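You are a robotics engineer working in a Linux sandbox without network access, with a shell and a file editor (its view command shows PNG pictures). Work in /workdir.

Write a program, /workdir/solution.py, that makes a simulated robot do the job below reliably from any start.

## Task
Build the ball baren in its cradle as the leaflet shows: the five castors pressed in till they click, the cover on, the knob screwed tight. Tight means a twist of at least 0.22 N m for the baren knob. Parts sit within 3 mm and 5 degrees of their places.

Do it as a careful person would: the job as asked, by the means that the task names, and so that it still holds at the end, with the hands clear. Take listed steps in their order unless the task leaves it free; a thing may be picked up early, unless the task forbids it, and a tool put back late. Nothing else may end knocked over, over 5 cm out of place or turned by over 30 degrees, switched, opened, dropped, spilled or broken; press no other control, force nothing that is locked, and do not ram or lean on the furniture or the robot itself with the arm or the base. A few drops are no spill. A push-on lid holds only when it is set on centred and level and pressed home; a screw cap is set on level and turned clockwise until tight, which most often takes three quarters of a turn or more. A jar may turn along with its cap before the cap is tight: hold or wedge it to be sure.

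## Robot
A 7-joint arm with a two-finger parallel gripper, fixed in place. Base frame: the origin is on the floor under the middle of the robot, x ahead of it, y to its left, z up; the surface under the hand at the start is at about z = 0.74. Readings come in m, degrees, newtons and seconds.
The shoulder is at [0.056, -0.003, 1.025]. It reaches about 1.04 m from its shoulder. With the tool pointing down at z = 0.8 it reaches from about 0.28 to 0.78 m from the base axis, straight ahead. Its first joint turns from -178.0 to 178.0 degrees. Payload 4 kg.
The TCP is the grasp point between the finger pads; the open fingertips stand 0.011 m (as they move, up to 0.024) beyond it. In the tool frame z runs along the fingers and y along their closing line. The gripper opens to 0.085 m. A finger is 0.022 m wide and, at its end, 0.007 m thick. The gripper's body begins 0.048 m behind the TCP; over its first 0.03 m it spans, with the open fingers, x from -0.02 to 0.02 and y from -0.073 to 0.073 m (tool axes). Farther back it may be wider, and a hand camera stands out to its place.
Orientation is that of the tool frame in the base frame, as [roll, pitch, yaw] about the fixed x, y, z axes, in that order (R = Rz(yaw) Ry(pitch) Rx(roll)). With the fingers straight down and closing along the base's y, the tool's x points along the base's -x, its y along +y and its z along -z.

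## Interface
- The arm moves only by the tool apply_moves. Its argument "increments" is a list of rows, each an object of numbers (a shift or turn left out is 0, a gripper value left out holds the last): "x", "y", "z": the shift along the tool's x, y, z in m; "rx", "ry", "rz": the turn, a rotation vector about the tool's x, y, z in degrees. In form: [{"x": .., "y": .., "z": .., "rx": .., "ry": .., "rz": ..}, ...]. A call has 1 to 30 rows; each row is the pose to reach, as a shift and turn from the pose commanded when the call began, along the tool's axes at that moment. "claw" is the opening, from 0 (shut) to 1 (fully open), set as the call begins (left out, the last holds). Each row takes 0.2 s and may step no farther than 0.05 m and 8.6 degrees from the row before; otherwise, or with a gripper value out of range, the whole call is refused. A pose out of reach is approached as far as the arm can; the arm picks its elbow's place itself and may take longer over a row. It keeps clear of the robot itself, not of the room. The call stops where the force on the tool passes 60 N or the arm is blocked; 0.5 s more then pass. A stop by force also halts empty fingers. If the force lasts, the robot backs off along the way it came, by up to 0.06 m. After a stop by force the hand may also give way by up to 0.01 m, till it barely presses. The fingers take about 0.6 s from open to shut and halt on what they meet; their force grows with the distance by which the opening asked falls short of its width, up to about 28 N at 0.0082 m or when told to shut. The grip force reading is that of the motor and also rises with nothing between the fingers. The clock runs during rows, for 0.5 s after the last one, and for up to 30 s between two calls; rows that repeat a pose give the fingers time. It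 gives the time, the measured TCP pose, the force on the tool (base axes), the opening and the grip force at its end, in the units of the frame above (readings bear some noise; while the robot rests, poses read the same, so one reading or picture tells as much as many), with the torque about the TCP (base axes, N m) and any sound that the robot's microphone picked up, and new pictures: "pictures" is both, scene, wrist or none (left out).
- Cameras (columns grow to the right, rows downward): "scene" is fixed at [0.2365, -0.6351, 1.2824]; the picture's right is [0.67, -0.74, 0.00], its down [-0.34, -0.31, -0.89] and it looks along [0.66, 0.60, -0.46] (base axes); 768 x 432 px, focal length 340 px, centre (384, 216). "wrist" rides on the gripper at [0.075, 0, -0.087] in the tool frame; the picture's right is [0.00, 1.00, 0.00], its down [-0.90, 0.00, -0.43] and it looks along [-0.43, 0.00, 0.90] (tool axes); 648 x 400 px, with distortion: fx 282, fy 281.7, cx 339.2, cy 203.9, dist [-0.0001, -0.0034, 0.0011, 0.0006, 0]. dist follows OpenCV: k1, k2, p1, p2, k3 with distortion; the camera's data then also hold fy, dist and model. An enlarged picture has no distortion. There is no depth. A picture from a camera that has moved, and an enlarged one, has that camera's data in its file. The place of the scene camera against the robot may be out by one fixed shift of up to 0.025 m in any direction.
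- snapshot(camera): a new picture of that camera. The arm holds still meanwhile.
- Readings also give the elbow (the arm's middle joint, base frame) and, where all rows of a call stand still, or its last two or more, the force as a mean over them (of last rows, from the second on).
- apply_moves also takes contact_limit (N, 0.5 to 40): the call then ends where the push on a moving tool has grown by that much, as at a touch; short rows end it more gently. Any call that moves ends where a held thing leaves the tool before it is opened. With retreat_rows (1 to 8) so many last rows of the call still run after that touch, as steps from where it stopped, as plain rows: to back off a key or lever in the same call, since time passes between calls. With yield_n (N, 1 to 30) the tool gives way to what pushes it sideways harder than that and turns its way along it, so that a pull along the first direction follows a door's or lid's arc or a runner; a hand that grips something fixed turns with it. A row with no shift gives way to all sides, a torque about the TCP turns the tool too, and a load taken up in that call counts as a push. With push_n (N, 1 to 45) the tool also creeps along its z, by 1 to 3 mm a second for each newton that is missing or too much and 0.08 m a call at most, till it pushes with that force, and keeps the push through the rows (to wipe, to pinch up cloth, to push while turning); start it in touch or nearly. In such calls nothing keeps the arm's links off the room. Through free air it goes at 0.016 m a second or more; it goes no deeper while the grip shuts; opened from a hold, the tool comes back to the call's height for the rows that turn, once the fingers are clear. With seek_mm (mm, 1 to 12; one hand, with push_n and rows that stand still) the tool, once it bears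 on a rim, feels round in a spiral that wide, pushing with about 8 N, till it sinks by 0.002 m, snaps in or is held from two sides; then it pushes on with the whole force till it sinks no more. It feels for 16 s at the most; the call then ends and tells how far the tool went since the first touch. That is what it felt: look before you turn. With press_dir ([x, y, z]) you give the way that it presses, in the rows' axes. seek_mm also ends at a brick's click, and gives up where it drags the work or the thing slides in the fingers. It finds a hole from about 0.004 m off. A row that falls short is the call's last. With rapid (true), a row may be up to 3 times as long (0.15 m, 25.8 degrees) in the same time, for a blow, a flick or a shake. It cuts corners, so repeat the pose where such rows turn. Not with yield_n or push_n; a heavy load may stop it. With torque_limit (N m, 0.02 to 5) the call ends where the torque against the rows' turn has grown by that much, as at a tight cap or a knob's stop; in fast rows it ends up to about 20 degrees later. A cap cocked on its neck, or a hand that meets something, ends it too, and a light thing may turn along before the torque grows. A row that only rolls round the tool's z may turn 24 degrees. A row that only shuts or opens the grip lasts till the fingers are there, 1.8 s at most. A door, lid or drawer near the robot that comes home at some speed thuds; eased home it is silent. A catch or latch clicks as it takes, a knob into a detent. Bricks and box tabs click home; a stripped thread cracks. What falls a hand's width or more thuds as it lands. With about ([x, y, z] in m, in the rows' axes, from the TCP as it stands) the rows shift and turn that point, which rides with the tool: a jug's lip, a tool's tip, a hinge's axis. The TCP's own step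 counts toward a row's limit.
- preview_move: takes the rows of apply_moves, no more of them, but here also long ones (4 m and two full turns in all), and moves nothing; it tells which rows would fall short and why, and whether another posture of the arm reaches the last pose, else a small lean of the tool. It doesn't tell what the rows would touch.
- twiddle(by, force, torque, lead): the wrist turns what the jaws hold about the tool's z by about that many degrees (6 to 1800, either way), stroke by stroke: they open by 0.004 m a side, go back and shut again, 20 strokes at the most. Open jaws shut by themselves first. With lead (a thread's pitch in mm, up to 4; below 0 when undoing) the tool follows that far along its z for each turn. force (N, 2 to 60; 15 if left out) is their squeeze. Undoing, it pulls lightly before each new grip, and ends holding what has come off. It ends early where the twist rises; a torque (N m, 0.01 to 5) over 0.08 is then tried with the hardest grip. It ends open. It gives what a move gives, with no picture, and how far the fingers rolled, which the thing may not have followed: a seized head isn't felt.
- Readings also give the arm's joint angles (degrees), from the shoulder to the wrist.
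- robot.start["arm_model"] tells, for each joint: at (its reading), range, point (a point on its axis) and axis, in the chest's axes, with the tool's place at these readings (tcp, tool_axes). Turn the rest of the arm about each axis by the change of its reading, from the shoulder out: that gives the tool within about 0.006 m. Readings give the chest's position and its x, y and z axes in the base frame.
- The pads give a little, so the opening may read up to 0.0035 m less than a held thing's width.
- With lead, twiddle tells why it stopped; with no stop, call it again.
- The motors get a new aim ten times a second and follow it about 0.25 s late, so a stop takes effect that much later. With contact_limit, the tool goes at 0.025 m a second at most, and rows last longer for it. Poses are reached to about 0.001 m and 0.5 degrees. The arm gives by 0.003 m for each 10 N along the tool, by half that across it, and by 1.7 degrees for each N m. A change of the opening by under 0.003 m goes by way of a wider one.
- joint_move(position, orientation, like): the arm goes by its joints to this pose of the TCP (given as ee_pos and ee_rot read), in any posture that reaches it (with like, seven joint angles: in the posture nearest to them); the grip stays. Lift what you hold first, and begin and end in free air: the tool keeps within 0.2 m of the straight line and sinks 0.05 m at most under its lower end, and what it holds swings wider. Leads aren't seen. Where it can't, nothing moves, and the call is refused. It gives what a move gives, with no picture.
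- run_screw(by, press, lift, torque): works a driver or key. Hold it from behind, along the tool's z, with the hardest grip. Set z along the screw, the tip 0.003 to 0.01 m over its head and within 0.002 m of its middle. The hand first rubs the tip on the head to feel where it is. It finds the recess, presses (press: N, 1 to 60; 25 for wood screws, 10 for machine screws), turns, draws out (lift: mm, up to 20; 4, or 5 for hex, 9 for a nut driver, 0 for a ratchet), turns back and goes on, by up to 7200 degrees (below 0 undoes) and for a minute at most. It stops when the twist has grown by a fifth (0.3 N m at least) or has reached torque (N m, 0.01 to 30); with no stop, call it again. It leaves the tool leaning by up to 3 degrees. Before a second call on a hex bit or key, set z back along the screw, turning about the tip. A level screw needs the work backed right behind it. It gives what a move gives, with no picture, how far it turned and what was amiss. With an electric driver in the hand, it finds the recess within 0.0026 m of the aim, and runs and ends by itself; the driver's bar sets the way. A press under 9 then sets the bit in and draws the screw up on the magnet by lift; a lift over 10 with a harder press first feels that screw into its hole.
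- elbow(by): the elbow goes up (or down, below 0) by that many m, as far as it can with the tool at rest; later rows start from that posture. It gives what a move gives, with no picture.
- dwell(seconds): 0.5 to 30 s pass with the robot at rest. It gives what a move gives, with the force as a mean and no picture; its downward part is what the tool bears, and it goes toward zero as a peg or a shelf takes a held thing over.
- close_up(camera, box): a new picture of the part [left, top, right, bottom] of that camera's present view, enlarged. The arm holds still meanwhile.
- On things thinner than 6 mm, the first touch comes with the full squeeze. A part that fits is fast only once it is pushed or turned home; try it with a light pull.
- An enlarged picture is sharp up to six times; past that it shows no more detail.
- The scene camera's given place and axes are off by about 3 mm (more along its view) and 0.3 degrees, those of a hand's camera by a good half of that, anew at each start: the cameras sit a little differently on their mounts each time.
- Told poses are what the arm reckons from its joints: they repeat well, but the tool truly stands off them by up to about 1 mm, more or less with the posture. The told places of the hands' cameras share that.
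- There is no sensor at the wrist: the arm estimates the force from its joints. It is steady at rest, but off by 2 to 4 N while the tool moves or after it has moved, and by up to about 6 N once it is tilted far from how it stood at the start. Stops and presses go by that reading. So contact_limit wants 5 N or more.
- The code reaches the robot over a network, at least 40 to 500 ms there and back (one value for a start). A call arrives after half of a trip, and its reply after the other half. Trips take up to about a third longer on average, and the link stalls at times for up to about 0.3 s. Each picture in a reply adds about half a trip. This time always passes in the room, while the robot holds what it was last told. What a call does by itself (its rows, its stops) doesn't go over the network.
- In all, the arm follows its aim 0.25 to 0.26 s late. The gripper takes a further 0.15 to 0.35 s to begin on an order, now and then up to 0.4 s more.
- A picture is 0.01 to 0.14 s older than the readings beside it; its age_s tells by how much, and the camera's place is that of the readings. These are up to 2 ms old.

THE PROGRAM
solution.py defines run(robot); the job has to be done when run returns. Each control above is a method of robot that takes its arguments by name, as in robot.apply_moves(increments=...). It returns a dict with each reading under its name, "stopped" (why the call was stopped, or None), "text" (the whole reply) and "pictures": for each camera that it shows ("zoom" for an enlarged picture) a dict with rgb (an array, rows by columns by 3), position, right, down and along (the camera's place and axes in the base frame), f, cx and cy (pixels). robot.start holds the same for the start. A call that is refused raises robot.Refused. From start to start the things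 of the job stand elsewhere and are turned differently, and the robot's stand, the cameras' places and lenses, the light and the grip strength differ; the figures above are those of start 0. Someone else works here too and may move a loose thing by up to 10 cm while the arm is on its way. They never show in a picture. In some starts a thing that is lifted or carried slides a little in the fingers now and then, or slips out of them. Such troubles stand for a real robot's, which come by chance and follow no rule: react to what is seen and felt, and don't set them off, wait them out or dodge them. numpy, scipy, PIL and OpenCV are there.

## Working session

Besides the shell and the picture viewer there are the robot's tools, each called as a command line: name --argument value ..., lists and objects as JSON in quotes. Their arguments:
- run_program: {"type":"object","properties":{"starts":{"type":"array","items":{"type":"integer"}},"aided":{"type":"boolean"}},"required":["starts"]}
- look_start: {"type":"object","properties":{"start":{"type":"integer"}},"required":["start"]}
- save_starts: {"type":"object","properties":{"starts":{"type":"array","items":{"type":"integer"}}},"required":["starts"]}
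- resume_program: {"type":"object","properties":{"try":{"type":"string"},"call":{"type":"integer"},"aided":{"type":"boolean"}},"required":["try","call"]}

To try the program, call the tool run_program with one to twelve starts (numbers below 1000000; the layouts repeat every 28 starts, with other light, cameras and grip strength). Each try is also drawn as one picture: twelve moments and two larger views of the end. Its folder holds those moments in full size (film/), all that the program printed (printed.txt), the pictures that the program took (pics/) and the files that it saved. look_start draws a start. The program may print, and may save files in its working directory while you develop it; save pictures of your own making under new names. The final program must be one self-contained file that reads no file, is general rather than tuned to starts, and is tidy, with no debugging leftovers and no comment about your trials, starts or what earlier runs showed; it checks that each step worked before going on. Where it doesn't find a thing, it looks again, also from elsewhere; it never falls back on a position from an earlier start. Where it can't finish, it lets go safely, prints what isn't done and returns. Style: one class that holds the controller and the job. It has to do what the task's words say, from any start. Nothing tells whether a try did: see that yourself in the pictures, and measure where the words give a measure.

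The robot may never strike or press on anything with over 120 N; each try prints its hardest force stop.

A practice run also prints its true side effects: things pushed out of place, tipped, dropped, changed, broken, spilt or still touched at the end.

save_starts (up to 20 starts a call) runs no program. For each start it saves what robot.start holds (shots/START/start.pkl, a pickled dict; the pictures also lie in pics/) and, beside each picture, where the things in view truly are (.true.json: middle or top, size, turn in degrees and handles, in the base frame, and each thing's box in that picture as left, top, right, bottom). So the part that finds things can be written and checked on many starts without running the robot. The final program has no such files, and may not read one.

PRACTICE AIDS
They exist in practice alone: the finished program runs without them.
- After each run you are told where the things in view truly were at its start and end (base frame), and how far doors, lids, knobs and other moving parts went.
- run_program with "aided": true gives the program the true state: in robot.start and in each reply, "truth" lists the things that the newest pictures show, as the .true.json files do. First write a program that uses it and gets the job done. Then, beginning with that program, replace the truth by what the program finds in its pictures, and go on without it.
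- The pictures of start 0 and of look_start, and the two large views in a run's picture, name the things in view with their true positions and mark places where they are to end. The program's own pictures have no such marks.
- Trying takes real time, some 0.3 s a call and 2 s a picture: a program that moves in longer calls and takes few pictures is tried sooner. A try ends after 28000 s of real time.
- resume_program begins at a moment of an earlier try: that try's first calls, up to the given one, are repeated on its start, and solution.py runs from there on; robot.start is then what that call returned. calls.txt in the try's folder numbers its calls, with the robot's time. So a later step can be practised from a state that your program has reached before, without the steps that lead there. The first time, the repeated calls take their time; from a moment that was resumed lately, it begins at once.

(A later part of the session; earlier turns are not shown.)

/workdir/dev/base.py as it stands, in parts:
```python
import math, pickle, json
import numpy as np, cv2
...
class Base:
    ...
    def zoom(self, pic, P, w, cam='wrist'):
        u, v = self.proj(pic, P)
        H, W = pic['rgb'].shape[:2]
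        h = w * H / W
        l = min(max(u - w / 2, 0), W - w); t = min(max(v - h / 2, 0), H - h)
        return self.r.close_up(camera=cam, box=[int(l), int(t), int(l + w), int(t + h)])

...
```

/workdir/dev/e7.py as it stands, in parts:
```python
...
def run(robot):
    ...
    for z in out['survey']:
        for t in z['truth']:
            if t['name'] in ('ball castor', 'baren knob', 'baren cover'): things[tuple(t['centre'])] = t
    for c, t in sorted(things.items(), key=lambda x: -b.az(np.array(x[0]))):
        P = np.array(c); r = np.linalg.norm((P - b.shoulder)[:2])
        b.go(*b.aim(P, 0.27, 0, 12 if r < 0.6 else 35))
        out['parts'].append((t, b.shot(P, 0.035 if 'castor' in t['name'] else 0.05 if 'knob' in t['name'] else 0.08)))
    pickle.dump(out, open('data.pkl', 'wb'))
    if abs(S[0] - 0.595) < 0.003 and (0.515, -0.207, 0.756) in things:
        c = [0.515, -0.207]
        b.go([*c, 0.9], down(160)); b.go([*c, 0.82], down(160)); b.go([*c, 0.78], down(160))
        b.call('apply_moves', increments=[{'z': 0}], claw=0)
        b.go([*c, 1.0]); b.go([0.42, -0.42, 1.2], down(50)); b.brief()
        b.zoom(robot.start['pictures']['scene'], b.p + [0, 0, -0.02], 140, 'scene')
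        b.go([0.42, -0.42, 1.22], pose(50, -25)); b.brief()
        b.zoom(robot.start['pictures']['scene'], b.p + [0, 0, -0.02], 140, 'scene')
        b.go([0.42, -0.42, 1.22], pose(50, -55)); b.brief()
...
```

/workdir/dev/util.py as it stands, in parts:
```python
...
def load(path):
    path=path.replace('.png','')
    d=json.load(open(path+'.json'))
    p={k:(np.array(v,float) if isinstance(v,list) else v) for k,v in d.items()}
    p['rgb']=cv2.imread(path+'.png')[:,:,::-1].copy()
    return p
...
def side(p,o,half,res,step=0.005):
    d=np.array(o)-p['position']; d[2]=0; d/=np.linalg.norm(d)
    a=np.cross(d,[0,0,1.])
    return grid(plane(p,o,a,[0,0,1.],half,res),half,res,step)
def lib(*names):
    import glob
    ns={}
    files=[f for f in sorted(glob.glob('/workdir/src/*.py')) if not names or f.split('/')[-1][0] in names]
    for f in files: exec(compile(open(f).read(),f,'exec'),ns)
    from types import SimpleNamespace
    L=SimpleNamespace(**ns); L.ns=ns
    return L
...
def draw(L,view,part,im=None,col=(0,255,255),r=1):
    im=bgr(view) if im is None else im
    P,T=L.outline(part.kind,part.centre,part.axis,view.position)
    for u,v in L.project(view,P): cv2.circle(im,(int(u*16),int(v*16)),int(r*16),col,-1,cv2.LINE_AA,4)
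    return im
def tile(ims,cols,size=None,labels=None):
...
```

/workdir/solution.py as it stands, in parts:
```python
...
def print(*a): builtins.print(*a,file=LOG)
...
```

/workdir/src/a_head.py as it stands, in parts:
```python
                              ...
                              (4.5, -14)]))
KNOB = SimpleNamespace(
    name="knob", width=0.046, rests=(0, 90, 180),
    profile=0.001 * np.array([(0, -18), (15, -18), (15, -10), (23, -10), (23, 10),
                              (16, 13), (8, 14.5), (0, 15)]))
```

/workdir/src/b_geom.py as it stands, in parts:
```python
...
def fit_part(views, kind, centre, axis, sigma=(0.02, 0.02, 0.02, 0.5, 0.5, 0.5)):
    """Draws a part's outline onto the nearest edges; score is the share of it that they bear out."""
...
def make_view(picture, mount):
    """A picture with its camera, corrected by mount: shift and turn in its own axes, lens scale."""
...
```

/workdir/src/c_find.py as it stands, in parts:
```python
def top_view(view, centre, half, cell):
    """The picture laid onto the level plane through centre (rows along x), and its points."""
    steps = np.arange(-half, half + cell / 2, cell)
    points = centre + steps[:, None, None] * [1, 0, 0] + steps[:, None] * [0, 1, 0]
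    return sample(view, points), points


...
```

View /workdir/v/a.png

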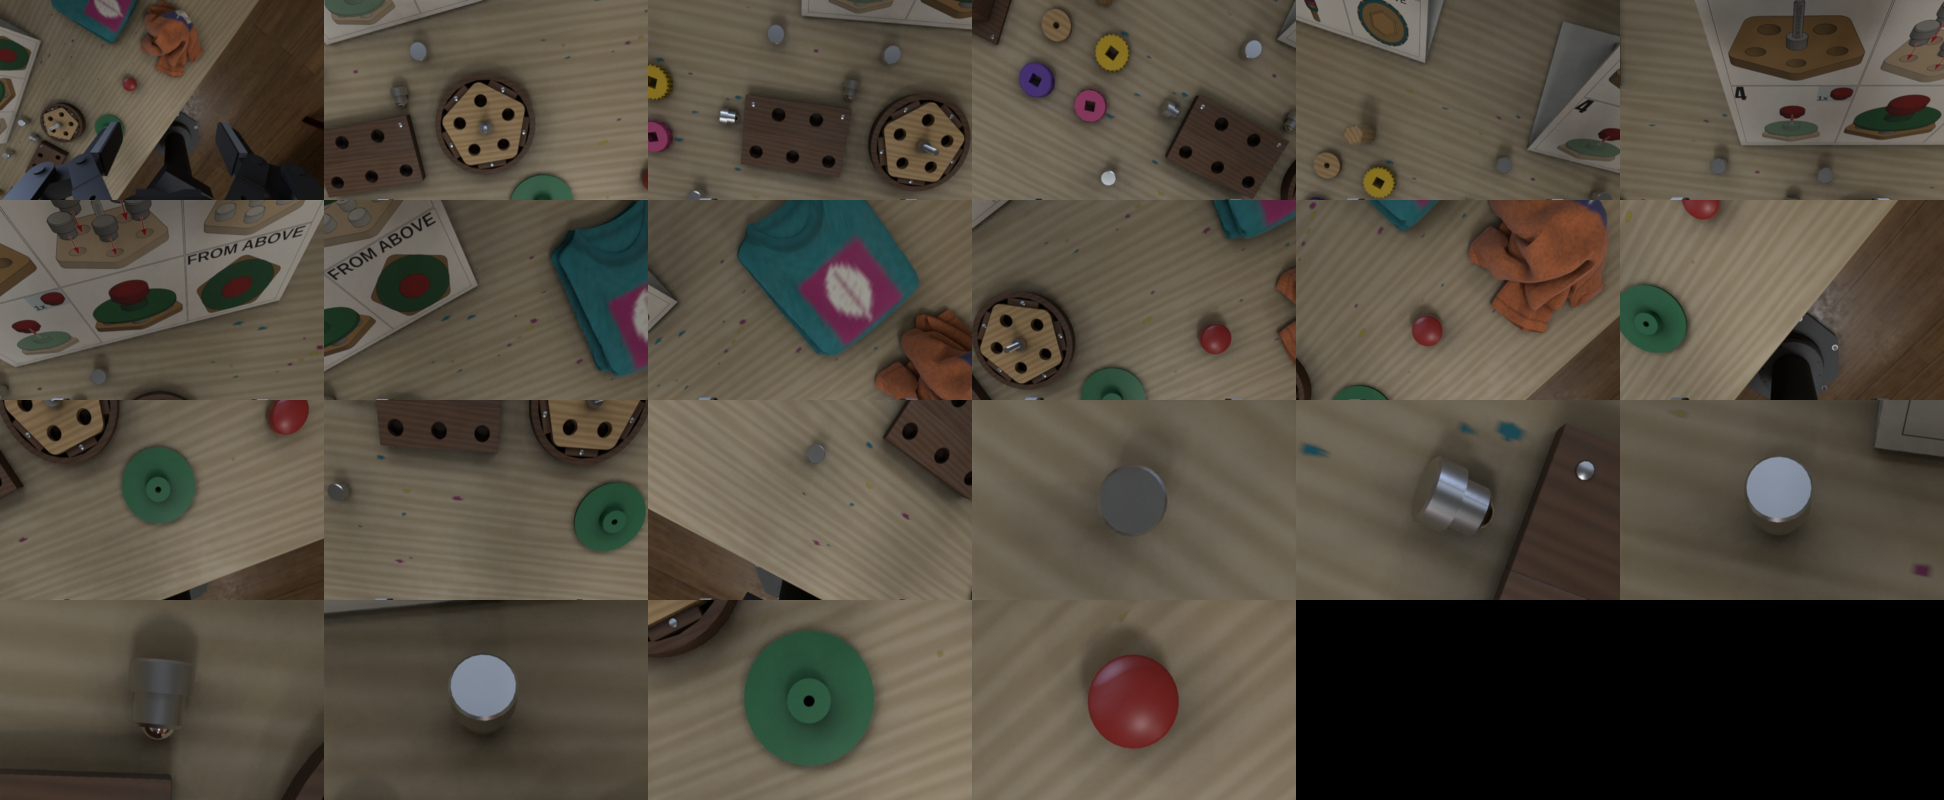

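View /workdir/v/b.png

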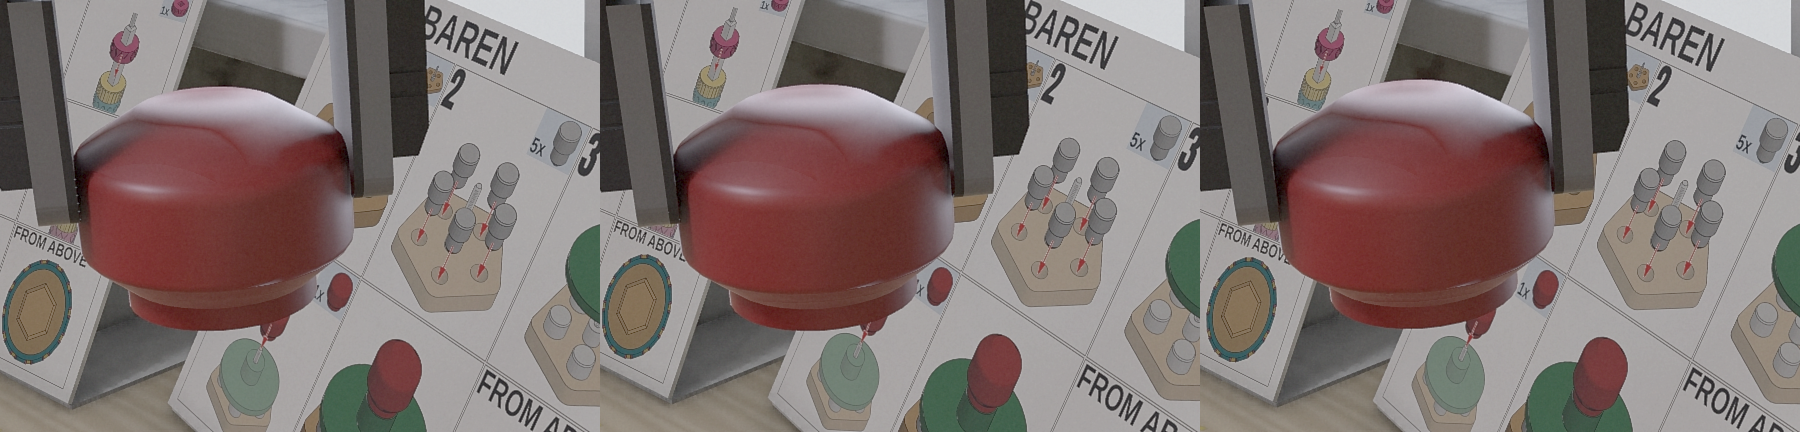

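```bash
cd /workdir && cat > dev/m7.py <<'E'
from util import *
import glob,pickle
L=lib('a','b','c')
f=sorted(glob.glob('runs/012_start0/pics/*zoom.png'))[-3]
p=load(f)
v=L.make_view(p,np.zeros(7))
K=L.KNOB
K.profile=0.001*np.array([(0,-17),(16,-17),(16,-11),(19.5,-11),(23,-7),(23,7),(19.5,10.3),(14,13.2),(7.5,15.1),(0,16)])
c=np.array([0.4247,-0.4052,1.1882-0.023])
best=None
for dx in np.arange(-0.03,0.031,0.004):
  for dy in np.arange(-0.03,0.031,0.004):
    r=L.fit_part([v],K,c+v.axes@[dx,dy,0],L.UP,sigma=(0.02,0.02,0.02,0.01,0.01,0.01))
    if best is None or r.score>best.score: best=r
print(best.centre,best.axis,best.score)
ims=[draw(L,v,best)[:,130:640], side(p,best.centre,0.03,0.00014)]
d=pickle.load(open('runs/010_start0/data.pkl','rb'))
for f in sorted(glob.glob('runs/010_start0/pics/*zoom.png'))[-3:]:
    v=L.make_view(load(f),np.r_[d['mount'],0]); r=L.fit_part([v],K,np.array([0.515,-0.207,0.757]),L.UP); print(r.centre,r.axis,r.score); ims.append(draw(L,v,r)[:,100:560])
cv2.imwrite('v/a.png',tile([(255*(i/255.)**0.7).astype(np.uint8) for i in ims],3))
print([t for t,z in d['parts'] if 'knob' in t['name']])
E
python3 dev/m7.py
```

```text
[ 0.41635708 -0.39639606  1.17209491] [-0.00214044  0.00219715  0.9999953 ] 0.8168530055917044
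[ 0.515 -0.207  0.757] [0. 0. 1.] 0.0
[ 0.515 -0.207  0.757] [0. 0. 1.] 0.0
[ 0.515 -0.207  0.757] [0. 0. 1.] 0.0
[{'name': 'baren knob', 'centre': [0.515, -0.207, 0.756], 'size': [0.046, 0.046, 0.033], 'yaw': 154.0, 'tilt': 0, 'foot_top_z': [0.74, 0.773]}]
```

View /workdir/v/a.png

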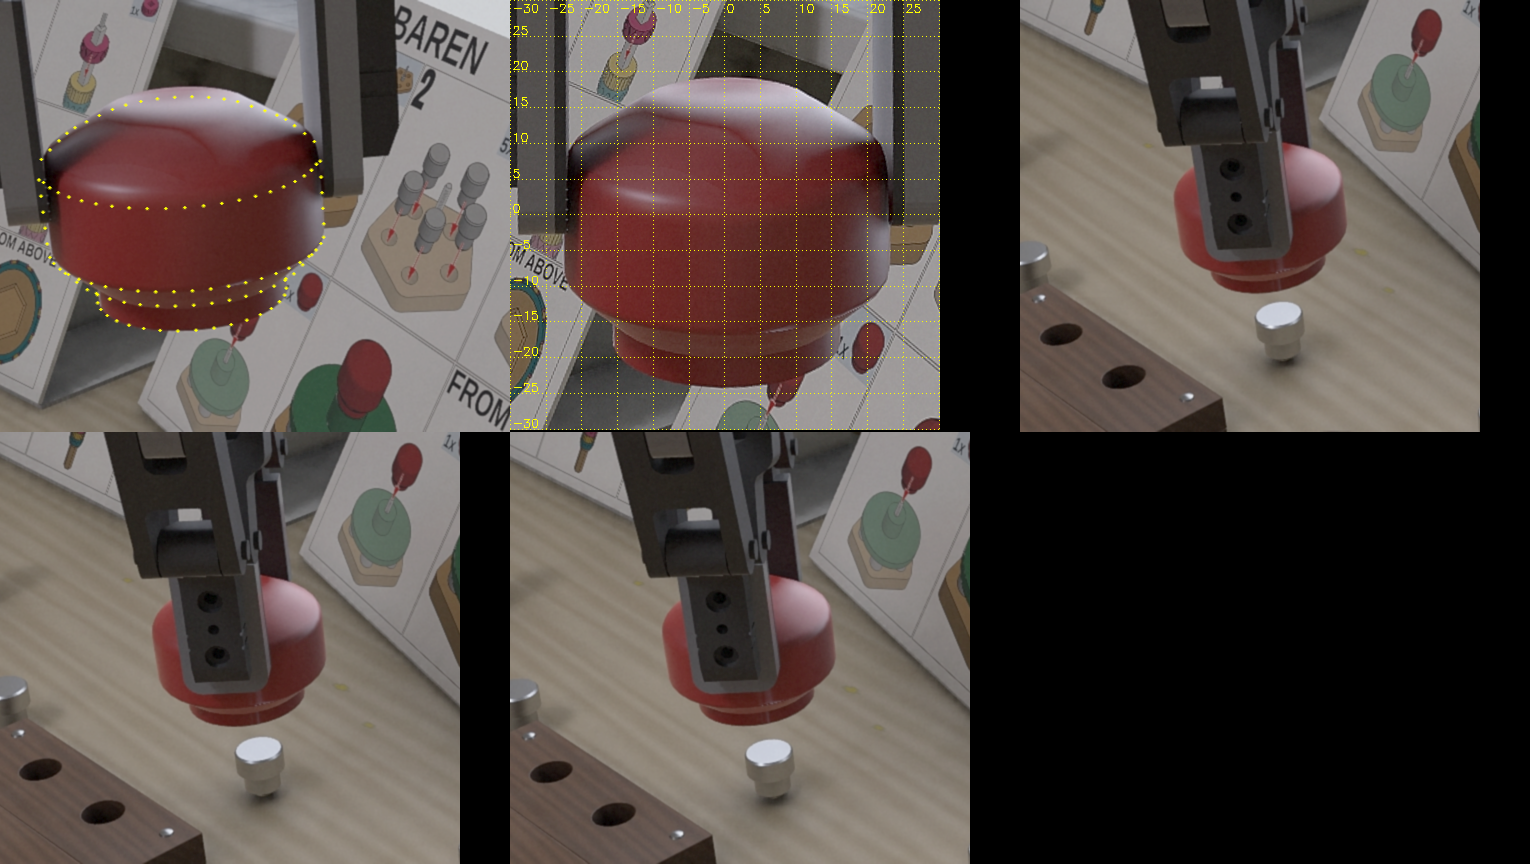

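```bash
cd /workdir && python3 - <<'E'
s=open('src/a_head.py').read()
i=s.index('KNOB = ')
s=s[:i]+'''KNOB = SimpleNamespace(
    name="knob", width=0.046, rests=(0, 90, 180),
    profile=0.001 * np.array([(0, -17), (16, -17), (16, -11), (19.5, -11), (23, -7), (23, 7),
                              (22.5, 8.2), (21.5, 9.2), (10, 15.5), (0, 16)]))
'''
open('src/a_head.py','w').write(s)
s=open('dev/e7.py').read()
i=s.index("    if abs(S[0] - 0.595)")
s=s[:i]+'''    for rows in ([{'z': -0.02}, {'z': -0.02, 'rz': 60}], [{'z': -0.02}, {'z': -0.02, 'rz': 120}, {'z': -0.02, 'rz': 240}, {'x': 0.6, 'rz': 240}]):
        r = robot.preview_move(increments=rows); print({k: v for k, v in r.items() if k != 'truth'})
    print(robot.start['arm_model'])
'''
open('dev/e7.py','w').write(s)
E
cat src/a_head.py src/b_geom.py src/c_find.py dev/base.py dev/e7.py | sed 's/^import math, pickle, json/import math, pickle, json, builtins\nLOG=open("log.txt","w",buffering=1)\ndef print(*a): builtins.print(*a,file=LOG)/' > solution.py
```

```text
(no output)
```

run_program --starts '[8,10,12,14,20,25]' --aided true

```text
start 8: the program ran to its end; ended at 82 s after 58 calls; force stops 0; side effects: none; picture: runs/013_start8/film.png
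truly, at the start (base frame, m): baren cover middle [0.49, -0.3, 0.751], turned -151.0 degrees; ball castor middle [0.777, -0.092, 0.754], turned 146.0 degrees; ball castor middle [0.44, 0.202, 0.754], turned -73.0 degrees; ball castor middle [0.593, -0.052, 0.754], turned -80.0 degrees; ball castor middle [0.728, -0.057, 0.754], turned 83.0 degrees; ball castor middle [0.473, -0.005, 0.754], turned 172.0 degrees; baren knob middle [0.773, -0.18, 0.756], turned 106.0 degrees; baren sole middle [0.6, -0.15, 0.784], turned -90.0 degrees; orange t-shirt middle [0.425, -0.606, 0.772], its own corners (two of the hem, then the upper outer ends) [[0.457, -0.627, 0.741], [0.457, -0.608, 0.743], [0.409, -0.515, 0.741], [0.489, -0.667, 0.746]], the middle of its top edge [0.314, -0.64, 0.744], 21% lying open
truly, at the end (base frame, m): baren cover middle [0.49, -0.3, 0.751], turned -151.0 degrees; ball castor middle [0.777, -0.092, 0.754], turned 146.0 degrees; ball castor middle [0.44, 0.202, 0.754], turned -73.0 degrees; ball castor middle [0.593, -0.052, 0.754], turned -80.0 degrees; ball castor middle [0.728, -0.057, 0.754], turned 83.0 degrees; ball castor middle [0.473, -0.005, 0.754], turned 172.0 degrees; baren knob middle [0.773, -0.18, 0.756], turned 106.0 degrees; baren sole middle [0.6, -0.15, 0.784], turned -90.0 degrees; orange t-shirt middle [0.425, -0.606, 0.772], its own corners (two of the hem, then the upper outer ends) [[0.457, -0.627, 0.741], [0.457, -0.608, 0.743], [0.409, -0.515, 0.741], [0.489, -0.667, 0.746]], the middle of its top edge [0.314, -0.64, 0.744], 21% lying open; folded teal t-shirt middle [0.675, -0.574, 0.771], turned -89.0 degrees; folded teal t-shirt middle [0.685, -0.57, 0.75], turned -91.0 degrees

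start 10: the program ran to its end; ended at 77 s after 58 calls; force stops 0; side effects: none; picture: runs/013_start10/film.png
truly, at the start (base frame, m): baren cover middle [0.583, -0.344, 0.751], turned 77.0 degrees; ball castor middle [0.63, -0.059, 0.754], turned -162.0 degrees; ball castor middle [0.445, -0.023, 0.754], turned 159.0 degrees; ball castor middle [0.625, 0.139, 0.752], turned -8.0 degrees; ball castor middle [0.649, 0.149, 0.754], turned 127.0 degrees; ball castor middle [0.492, -0.137, 0.752], turned -96.0 degrees; baren knob middle [0.393, -0.221, 0.756], turned 34.0 degrees; baren sole middle [0.6, -0.15, 0.784], turned -90.0 degrees; baren leaflet middle [0.821, -0.035, 0.873], turned -85.0 degrees
truly, at the end (base frame, m): baren cover middle [0.583, -0.344, 0.751], turned 77.0 degrees; ball castor middle [0.63, -0.059, 0.754], turned -162.0 degrees; ball castor middle [0.445, -0.023, 0.754], turned 159.0 degrees; ball castor middle [0.625, 0.139, 0.752], turned -8.0 degrees; ball castor middle [0.649, 0.149, 0.754], turned 127.0 degrees; ball castor middle [0.492, -0.137, 0.752], turned -96.0 degrees; baren knob middle [0.393, -0.221, 0.756], turned 34.0 degrees; baren sole middle [0.6, -0.15, 0.784], turned -90.0 degrees; orange t-shirt middle [0.425, -0.606, 0.772], its own corners (two of the hem, then the upper outer ends) [[0.457, -0.628, 0.741], [0.457, -0.608, 0.743], [0.409, -0.516, 0.741], [0.489, -0.668, 0.746]], the middle of its top edge [0.314, -0.64, 0.744], 21% lying open

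start 12: the program ran to its end; ended at 100 s after 60 calls; force stops 0; side effects: none; picture: runs/013_start12/film.png
truly, at the start (base frame, m): baren cover middle [0.711, 0.266, 0.751], turned -54.0 degrees; ball castor middle [0.509, 0.589, 0.754], turned -46.0 degrees; ball castor middle [0.276, 0.416, 0.754], turned 108.0 degrees; ball castor middle [0.432, 0.315, 0.754], turned -16.0 degrees; ball castor middle [0.528, 0.508, 0.752], turned 49.0 degrees; ball castor middle [0.231, 0.484, 0.754], turned -43.0 degrees; baren knob middle [0.526, 0.201, 0.756], turned -113.0 degrees; diamond pattern ring middle [0.244, 0.675, 0.748], turned -31.0 degrees; striped ring middle [0.184, 0.735, 0.748], turned -51.0 degrees; ribbed ring middle [0.301, 0.732, 0.748], turned -57.0 degrees; end disc middle [0.24, 0.792, 0.745], turned -45.0 degrees; roller arbor middle [0.149, 0.856, 0.847], turned -45.0 degrees
truly, at the end (base frame, m): baren cover middle [0.711, 0.266, 0.751], turned -54.0 degrees; ball castor middle [0.509, 0.589, 0.754], turned -46.0 degrees; ball castor middle [0.276, 0.416, 0.754], turned 108.0 degrees; ball castor middle [0.432, 0.315, 0.754], turned -16.0 degrees; ball castor middle [0.528, 0.508, 0.752], turned 49.0 degrees; ball castor middle [0.231, 0.484, 0.754], turned -43.0 degrees; baren knob middle [0.526, 0.201, 0.756], turned -113.0 degrees; baren sole middle [0.566, 0.424, 0.784], turned -45.0 degrees; orange t-shirt middle [0.764, -0.022, 0.772], its own corners (two of the hem, then the upper outer ends) [[0.802, -0.015, 0.741], [0.789, -0.001, 0.743], [0.689, 0.031, 0.741], [0.853, -0.02, 0.746]], the middle of its top edge [0.709, -0.125, 0.744], 21% lying open; folded teal t-shirt middle [0.919, 0.177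, 0.771], turned -44.0 degrees; folded teal t-shirt middle [0.923, 0.187, 0.75], turned -46.0 degrees; baren leaflet middle [0.74, 0.63, 0.873], turned -58.0 degrees

start 14: the program ran to its end; ended at 79 s after 58 calls; force stops 0; side effects: none; picture: runs/013_start14/film.png
truly, at the start (base frame, m): baren cover middle [0.576, -0.377, 0.751], turned -5.0 degrees; ball castor middle [0.441, -0.148, 0.754], turned 57.0 degrees; ball castor middle [0.371, -0.089, 0.754], turned -139.0 degrees; ball castor middle [0.588, 0.146, 0.752], turned -4.0 degrees; ball castor middle [0.635, 0.189, 0.754], turned -137.0 degrees; ball castor middle [0.447, 0.103, 0.754], turned -85.0 degrees; baren knob middle [0.381, -0.368, 0.756], turned -73.0 degrees; baren sole middle [0.6, -0.15, 0.784], turned -90.0 degrees; orange t-shirt middle [0.425, -0.606, 0.772], its own corners (two of the hem, then the upper outer ends) [[0.457, -0.627, 0.741], [0.457, -0.608, 0.743], [0.409, -0.515, 0.741], [0.489, -0.667, 0.746]], the middle of its top edge [0.314, -0.64, 0.744], 21% lying open
truly, at the end (base frame, m): baren cover middle [0.576, -0.377, 0.751], turned -5.0 degrees; ball castor middle [0.441, -0.148, 0.754], turned 57.0 degrees; ball castor middle [0.371, -0.089, 0.754], turned -139.0 degrees; ball castor middle [0.588, 0.146, 0.752], turned -4.0 degrees; ball castor middle [0.635, 0.189, 0.754], turned -137.0 degrees; ball castor middle [0.447, 0.103, 0.754], turned -85.0 degrees; baren knob middle [0.381, -0.368, 0.756], turned -73.0 degrees; orange t-shirt middle [0.425, -0.606, 0.772], its own corners (two of the hem, then the upper outer ends) [[0.457, -0.627, 0.741], [0.457, -0.608, 0.743], [0.409, -0.515, 0.741], [0.489, -0.667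, 0.746]], the middle of its top edge [0.314, -0.64, 0.744], 21% lying open; baren sole middle [0.6, -0.15, 0.784], turned -90.0 degrees; folded teal t-shirt middle [0.675, -0.574, 0.771], turned -89.0 degrees

start 20: the program ran to its end; ended at 88 s after 60 calls; force stops 0; side effects: none; picture: runs/013_start20/film.png
truly, at the start (base frame, m): baren cover middle [0.383, 0.259, 0.751], turned 65.0 degrees; ball castor middle [0.467, 0.594, 0.754], turned 147.0 degrees; ball castor middle [0.225, 0.563, 0.752], turned 87.0 degrees; ball castor middle [0.401, 0.678, 0.754], turned -86.0 degrees; ball castor middle [0.262, 0.404, 0.754], turned -146.0 degrees; ball castor middle [0.552, 0.53, 0.754], turned 3.0 degrees; baren knob middle [0.655, 0.243, 0.756], turned -61.0 degrees; orange t-shirt middle [0.694, -0.022, 0.772], its own corners (two of the hem, then the upper outer ends) [[0.732, -0.015, 0.741], [0.718, -0.001, 0.743], [0.619, 0.031, 0.741], [0.783, -0.02, 0.746]], the middle of its top edge [0.639, -0.125, 0.744], 21% lying open
truly, at the end (base frame, m): baren cover middle [0.383, 0.259, 0.751], turned 65.0 degrees; ball castor middle [0.467, 0.594, 0.754], turned 147.0 degrees; ball castor middle [0.225, 0.563, 0.752], turned 87.0 degrees; ball castor middle [0.401, 0.678, 0.754], turned -86.0 degrees; ball castor middle [0.262, 0.404, 0.754], turned -146.0 degrees; ball castor middle [0.552, 0.53, 0.754], turned 3.0 degrees; baren knob middle [0.655, 0.243, 0.756], turned -61.0 degrees; baren sole middle [0.495, 0.424, 0.784], turned -45.0 degrees; orange t-shirt middle [0.694, -0.022, 0.772], its own corners (two of the hem, then the upper outer ends) [[0.732, -0.015, 0.741], [0.718, -0.001, 0.743], [0.619,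 0.031, 0.741], [0.783, -0.02, 0.746]], the middle of its top edge [0.639, -0.125, 0.744], 21% lying open; folded teal t-shirt middle [0.848, 0.177, 0.771], turned -44.0 degrees; folded teal t-shirt middle [0.852, 0.187, 0.75], turned -46.0 degrees

start 25: the program ran to its end; ended at 100 s after 60 calls; force stops 0; side effects: none; picture: runs/013_start25/film.png
truly, at the start (base frame, m): baren cover middle [0.395, 0.251, 0.751], turned 39.0 degrees; ball castor middle [0.308, 0.653, 0.752], turned -136.0 degrees; ball castor middle [0.307, 0.339, 0.754], turned 95.0 degrees; ball castor middle [0.511, 0.584, 0.754], turned -89.0 degrees; ball castor middle [0.288, 0.417, 0.754], turned -72.0 degrees; ball castor middle [0.352, 0.428, 0.754], turned 105.0 degrees; baren knob middle [0.546, 0.283, 0.756], turned 128.0 degrees; orange t-shirt middle [0.694, -0.022, 0.772], its own corners (two of the hem, then the upper outer ends) [[0.732, -0.015, 0.741], [0.718, -0.001, 0.743], [0.619, 0.031, 0.741], [0.783, -0.02, 0.746]], the middle of its top edge [0.639, -0.125, 0.744], 21% lying open
truly, at the end (base frame, m): baren cover middle [0.395, 0.251, 0.751], turned 39.0 degrees; ball castor middle [0.308, 0.653, 0.752], turned -136.0 degrees; ball castor middle [0.307, 0.339, 0.754], turned 95.0 degrees; ball castor middle [0.511, 0.584, 0.754], turned -89.0 degrees; ball castor middle [0.288, 0.417, 0.754], turned -72.0 degrees; ball castor middle [0.352, 0.428, 0.754], turned 105.0 degrees; baren knob middle [0.546, 0.283, 0.756], turned 128.0 degrees; baren sole middle [0.495, 0.424, 0.784], turned -45.0 degrees; orange t-shirt middle [0.694, -0.022, 0.772], its own corners (two of the hem, then the upper outer ends) [[0.732, -0.015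, 0.741], [0.718, -0.001, 0.743], [0.619, 0.031, 0.741], [0.783, -0.02, 0.746]], the middle of its top edge [0.639, -0.125, 0.744], 21% lying open; folded teal t-shirt middle [0.848, 0.177, 0.771], turned -44.0 degrees; folded teal t-shirt middle [0.852, 0.187, 0.75], turned -46.0 degrees; baren leaflet middle [0.611, 0.679, 0.873], turned -45.0 degrees
```

```bash
cd /workdir && tail -3 runs/013_start8/log.txt | cut -c1-1600; for s in 8 10 12 14 20 25; do echo == $s; grep -E "^spot|^sole|reach|^ *-?[0-9].*\] 0\.|refused" runs/013_start$s/log.txt | grep -v "^{" | cut -c1-130; done
cat > dev/m8.py <<'E'
from util import *
import glob,pickle
L=lib('a','b','c')
ims=[]
for f in sorted(glob.glob('runs/01[23]_*/data.pkl'))+['runs/010_start26/data.pkl']:
    d=pickle.load(open(f,'rb')); S,ph=d['sole']; m=np.r_[d['mount'],0][:7]
    c=np.r_[S[:2],0.74]
    T=np.array([L.top_view(L.make_view(z,m),c,0.5,0.002)[0] for z in d['survey']])
    import warnings; warnings.simplefilter('ignore')
    ims.append(np.nan_to_num(np.nanmedian(T,0)-20).astype(np.uint8)[::-1,::-1,::-1])
cv2.imwrite('v/a.png',tile(ims,3))
E
python3 dev/m8.py
```

```text
{'stopped': None, 'text': 'every row is in reach', 'every row is in reach': '', 'pictures': {}}
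{'stopped': None, 'text': 'would fall short: row 4 (row 4: joint 6, 7 at its end (1 is at the shoulder); short by 0.58 m and 0.0 degrees; no clear posture reaches the last pose from here)', 'would fall short': 'row 4 (row 4: joint 6, 7 at its end (1 is at the shoulder); short by 0.58 m and 0.0 degrees; no clear posture reaches the last pose from here)', 'pictures': {}}
{'at': [-6.44, 28.34, 37.7, 78.09, -17.19, 79.24, -136.03], 'range': [[-175.0, 175.0], [-126.0, 126.0], [-175.0, 175.0], [2.0, 145.0], [-175.0, 175.0], [-117.0, 117.0], [-175.0, 175.0]], 'point': [[0.06, 0.0, -0.1284], [0.0594, -0.0053, 0.0], [0.1579, -0.0229, 0.1852], [0.2611, -0.0294, 0.3685], [0.4125, -0.1669, 0.3279], [0.4876, -0.2391, 0.3082], [0.4878, -0.239, 0.1408]], 'axis': [[0.0, 0.0, 1.0], [0.1121, 0.9937, 0.0], [-0.4717, 0.0532, -0.8802], [0.6235, 0.7259, -0.2902], [-0.7074, 0.6819, 0.1858], [0.694, 0.72, 0.0001], [-0.0008, 0.0006, 1.0]], 'slides': [False, False, False, False, False, False, False], 'tcp': [0.488, -0.2391, -0.0013], 'tool_axes': [[-1.0, -0.0004, -0.0008], [-0.0004, 1.0, -0.0006], [0.0008, -0.0006, -1.0]]}
== 8
spot (np.float32(0.80171496), array([ 0.59767544, -0.15368334,  0.766     ]), np.float64(0.0))
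elbow t 27.0 p [0.5862, -0.1853, 0.8744] r [-179.7, -0.1, 68.9] F [-1.4, 0.9, 0.2] M [-0.15, -0.26, 0.05] o 0.0851 g 0.0 None out 
sole [ 0.59598315 -0.15014615  0.76507232] -0.0013965888804696393 [-0.79770941  1.74132094 -1.10657463 -3.04501    -1.60393721 -0.
  0.19470685] 0.978674431956431
== 10
spot (np.float32(0.8742933), array([ 0.59598551, -0.1481864 ,  0.766     ]), np.float64(0.0))
elbow t 25.7 p [0.584, -0.1792, 0.8747] r [-180.0, -0.4, 69.6] F [0.6, 0.6, 0.1] M [0.12, 0.11, -0.02] o 0.0852 g 0.0 None out of 
sole [ 0.59504053 -0.14954031  0.76561293] -0.0026109277108503125 [1.11827307 0.05749979 2.17517994 0.96241269 1.43923209 0.373150
 1.87371779] 0.9718307961995345
== 12
spot (np.float32(0.18826897), array([0.55994699, 0.41892833, 0.766     ]), np.float64(0.7853981633974483))
spot (np.float32(0.7463064), array([0.56224889, 0.41971823, 0.766     ]), np.float64(0.7853981633974483))
sole [0.56241637 0.41951783 0.76459291] 0.781702717155992 [ 0.32593346  0.39142422 -0.03694666  1.80697962 -0.77940501 -0.17463437
 -0.99098607] 0.8763448617386824
elbow t 79.4 p [0.1187, 0.4036, 1.0439] r [-179.9, -0.1, 81.8] F [-0.3, -0.1, -1.1] M [-0.04, 0.05, -0.07] o 0.0851 g 0.2 None out
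== 14
spot (np.float32(0.501193), array([ 0.59778162, -0.15091352,  0.766     ]), np.float64(0.0))
elbow t 26.3 p [0.5861, -0.1824, 0.8747] r [-179.8, -0.2, 69.2] F [-2.5, 2.0, -0.9] M [-0.23, -0.24, 0.04] o 0.0853 g 0.0 None out
sole [ 0.59524427 -0.15003878  0.76619739] 0.0011216344164278588 [-0.90251287  2.44860203  1.91554359  0.7700206  -0.60165858 -0.1
  0.44940066] 0.9789089516998258
== 20
spot (np.float32(0.41941535), array([0.49302422, 0.42243945, 0.766     ]), np.float64(0.7853981633974483))
sole [0.49199278 0.42121611 0.76684512] 0.7870430556240656 [-0.0914784   1.52019738  0.56429239 -1.66080161  0.01888812 -0.0898312
  1.12461671] 0.9757106788046862
elbow t 31.8 p [0.4518, 0.3827, 1.0453] r [179.8, -12.3, 44.2] F [1.3, -1.2, 1.0] M [0.22, 0.09, -0.05] o 0.0851 g 0.0 None out of
elbow t 39.5 p [0.1504, 0.5275, 1.0425] r [-179.8, -10.1, 80.4] F [1.2, -0.2, 0.5] M [0.03, 0.17, 0.04] o 0.0851 g 0.0 None out of
elbow t 67.6 p [0.0871, 0.4069, 1.0442] r [179.8, -0.2, 86.5] F [1.2, -0.5, 0.9] M [0.14, 0.09, -0.03] o 0.0851 g 0.0 None out of 
== 25
spot (np.float32(0.26979485), array([0.49188283, 0.419676  , 0.766     ]), np.float64(0.7853981633974483))
sole [0.49073039 0.42023667 0.7645544 ] 0.7841255633657941 [-0.75125662 -0.79369415  1.71414623  1.35312841 -0.12533477 -0.0453737
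  1.37076969] 0.9689508472655255
elbow t 34.0 p [0.4512, 0.3825, 1.0436] r [180.0, -12.4, 44.3] F [1.4, 0.1, 1.0] M [0.03, 0.1, 0.04] o 0.0851 g 0.0 None out of re
elbow t 42.1 p [0.1499, 0.5273, 1.0407] r [179.8, -10.2, 80.2] F [0.4, 1.7, -1.3] M [-0.29, -0.09, 0.05] o 0.0851 g 0.1 None out o
elbow t 74.5 p [0.0871, 0.408, 1.0431] r [179.7, -0.1, 86.2] F [1.5, 0.5, 1.5] M [-0.01, 0.02, 0.11] o 0.0851 g 0.0 None out of re
```

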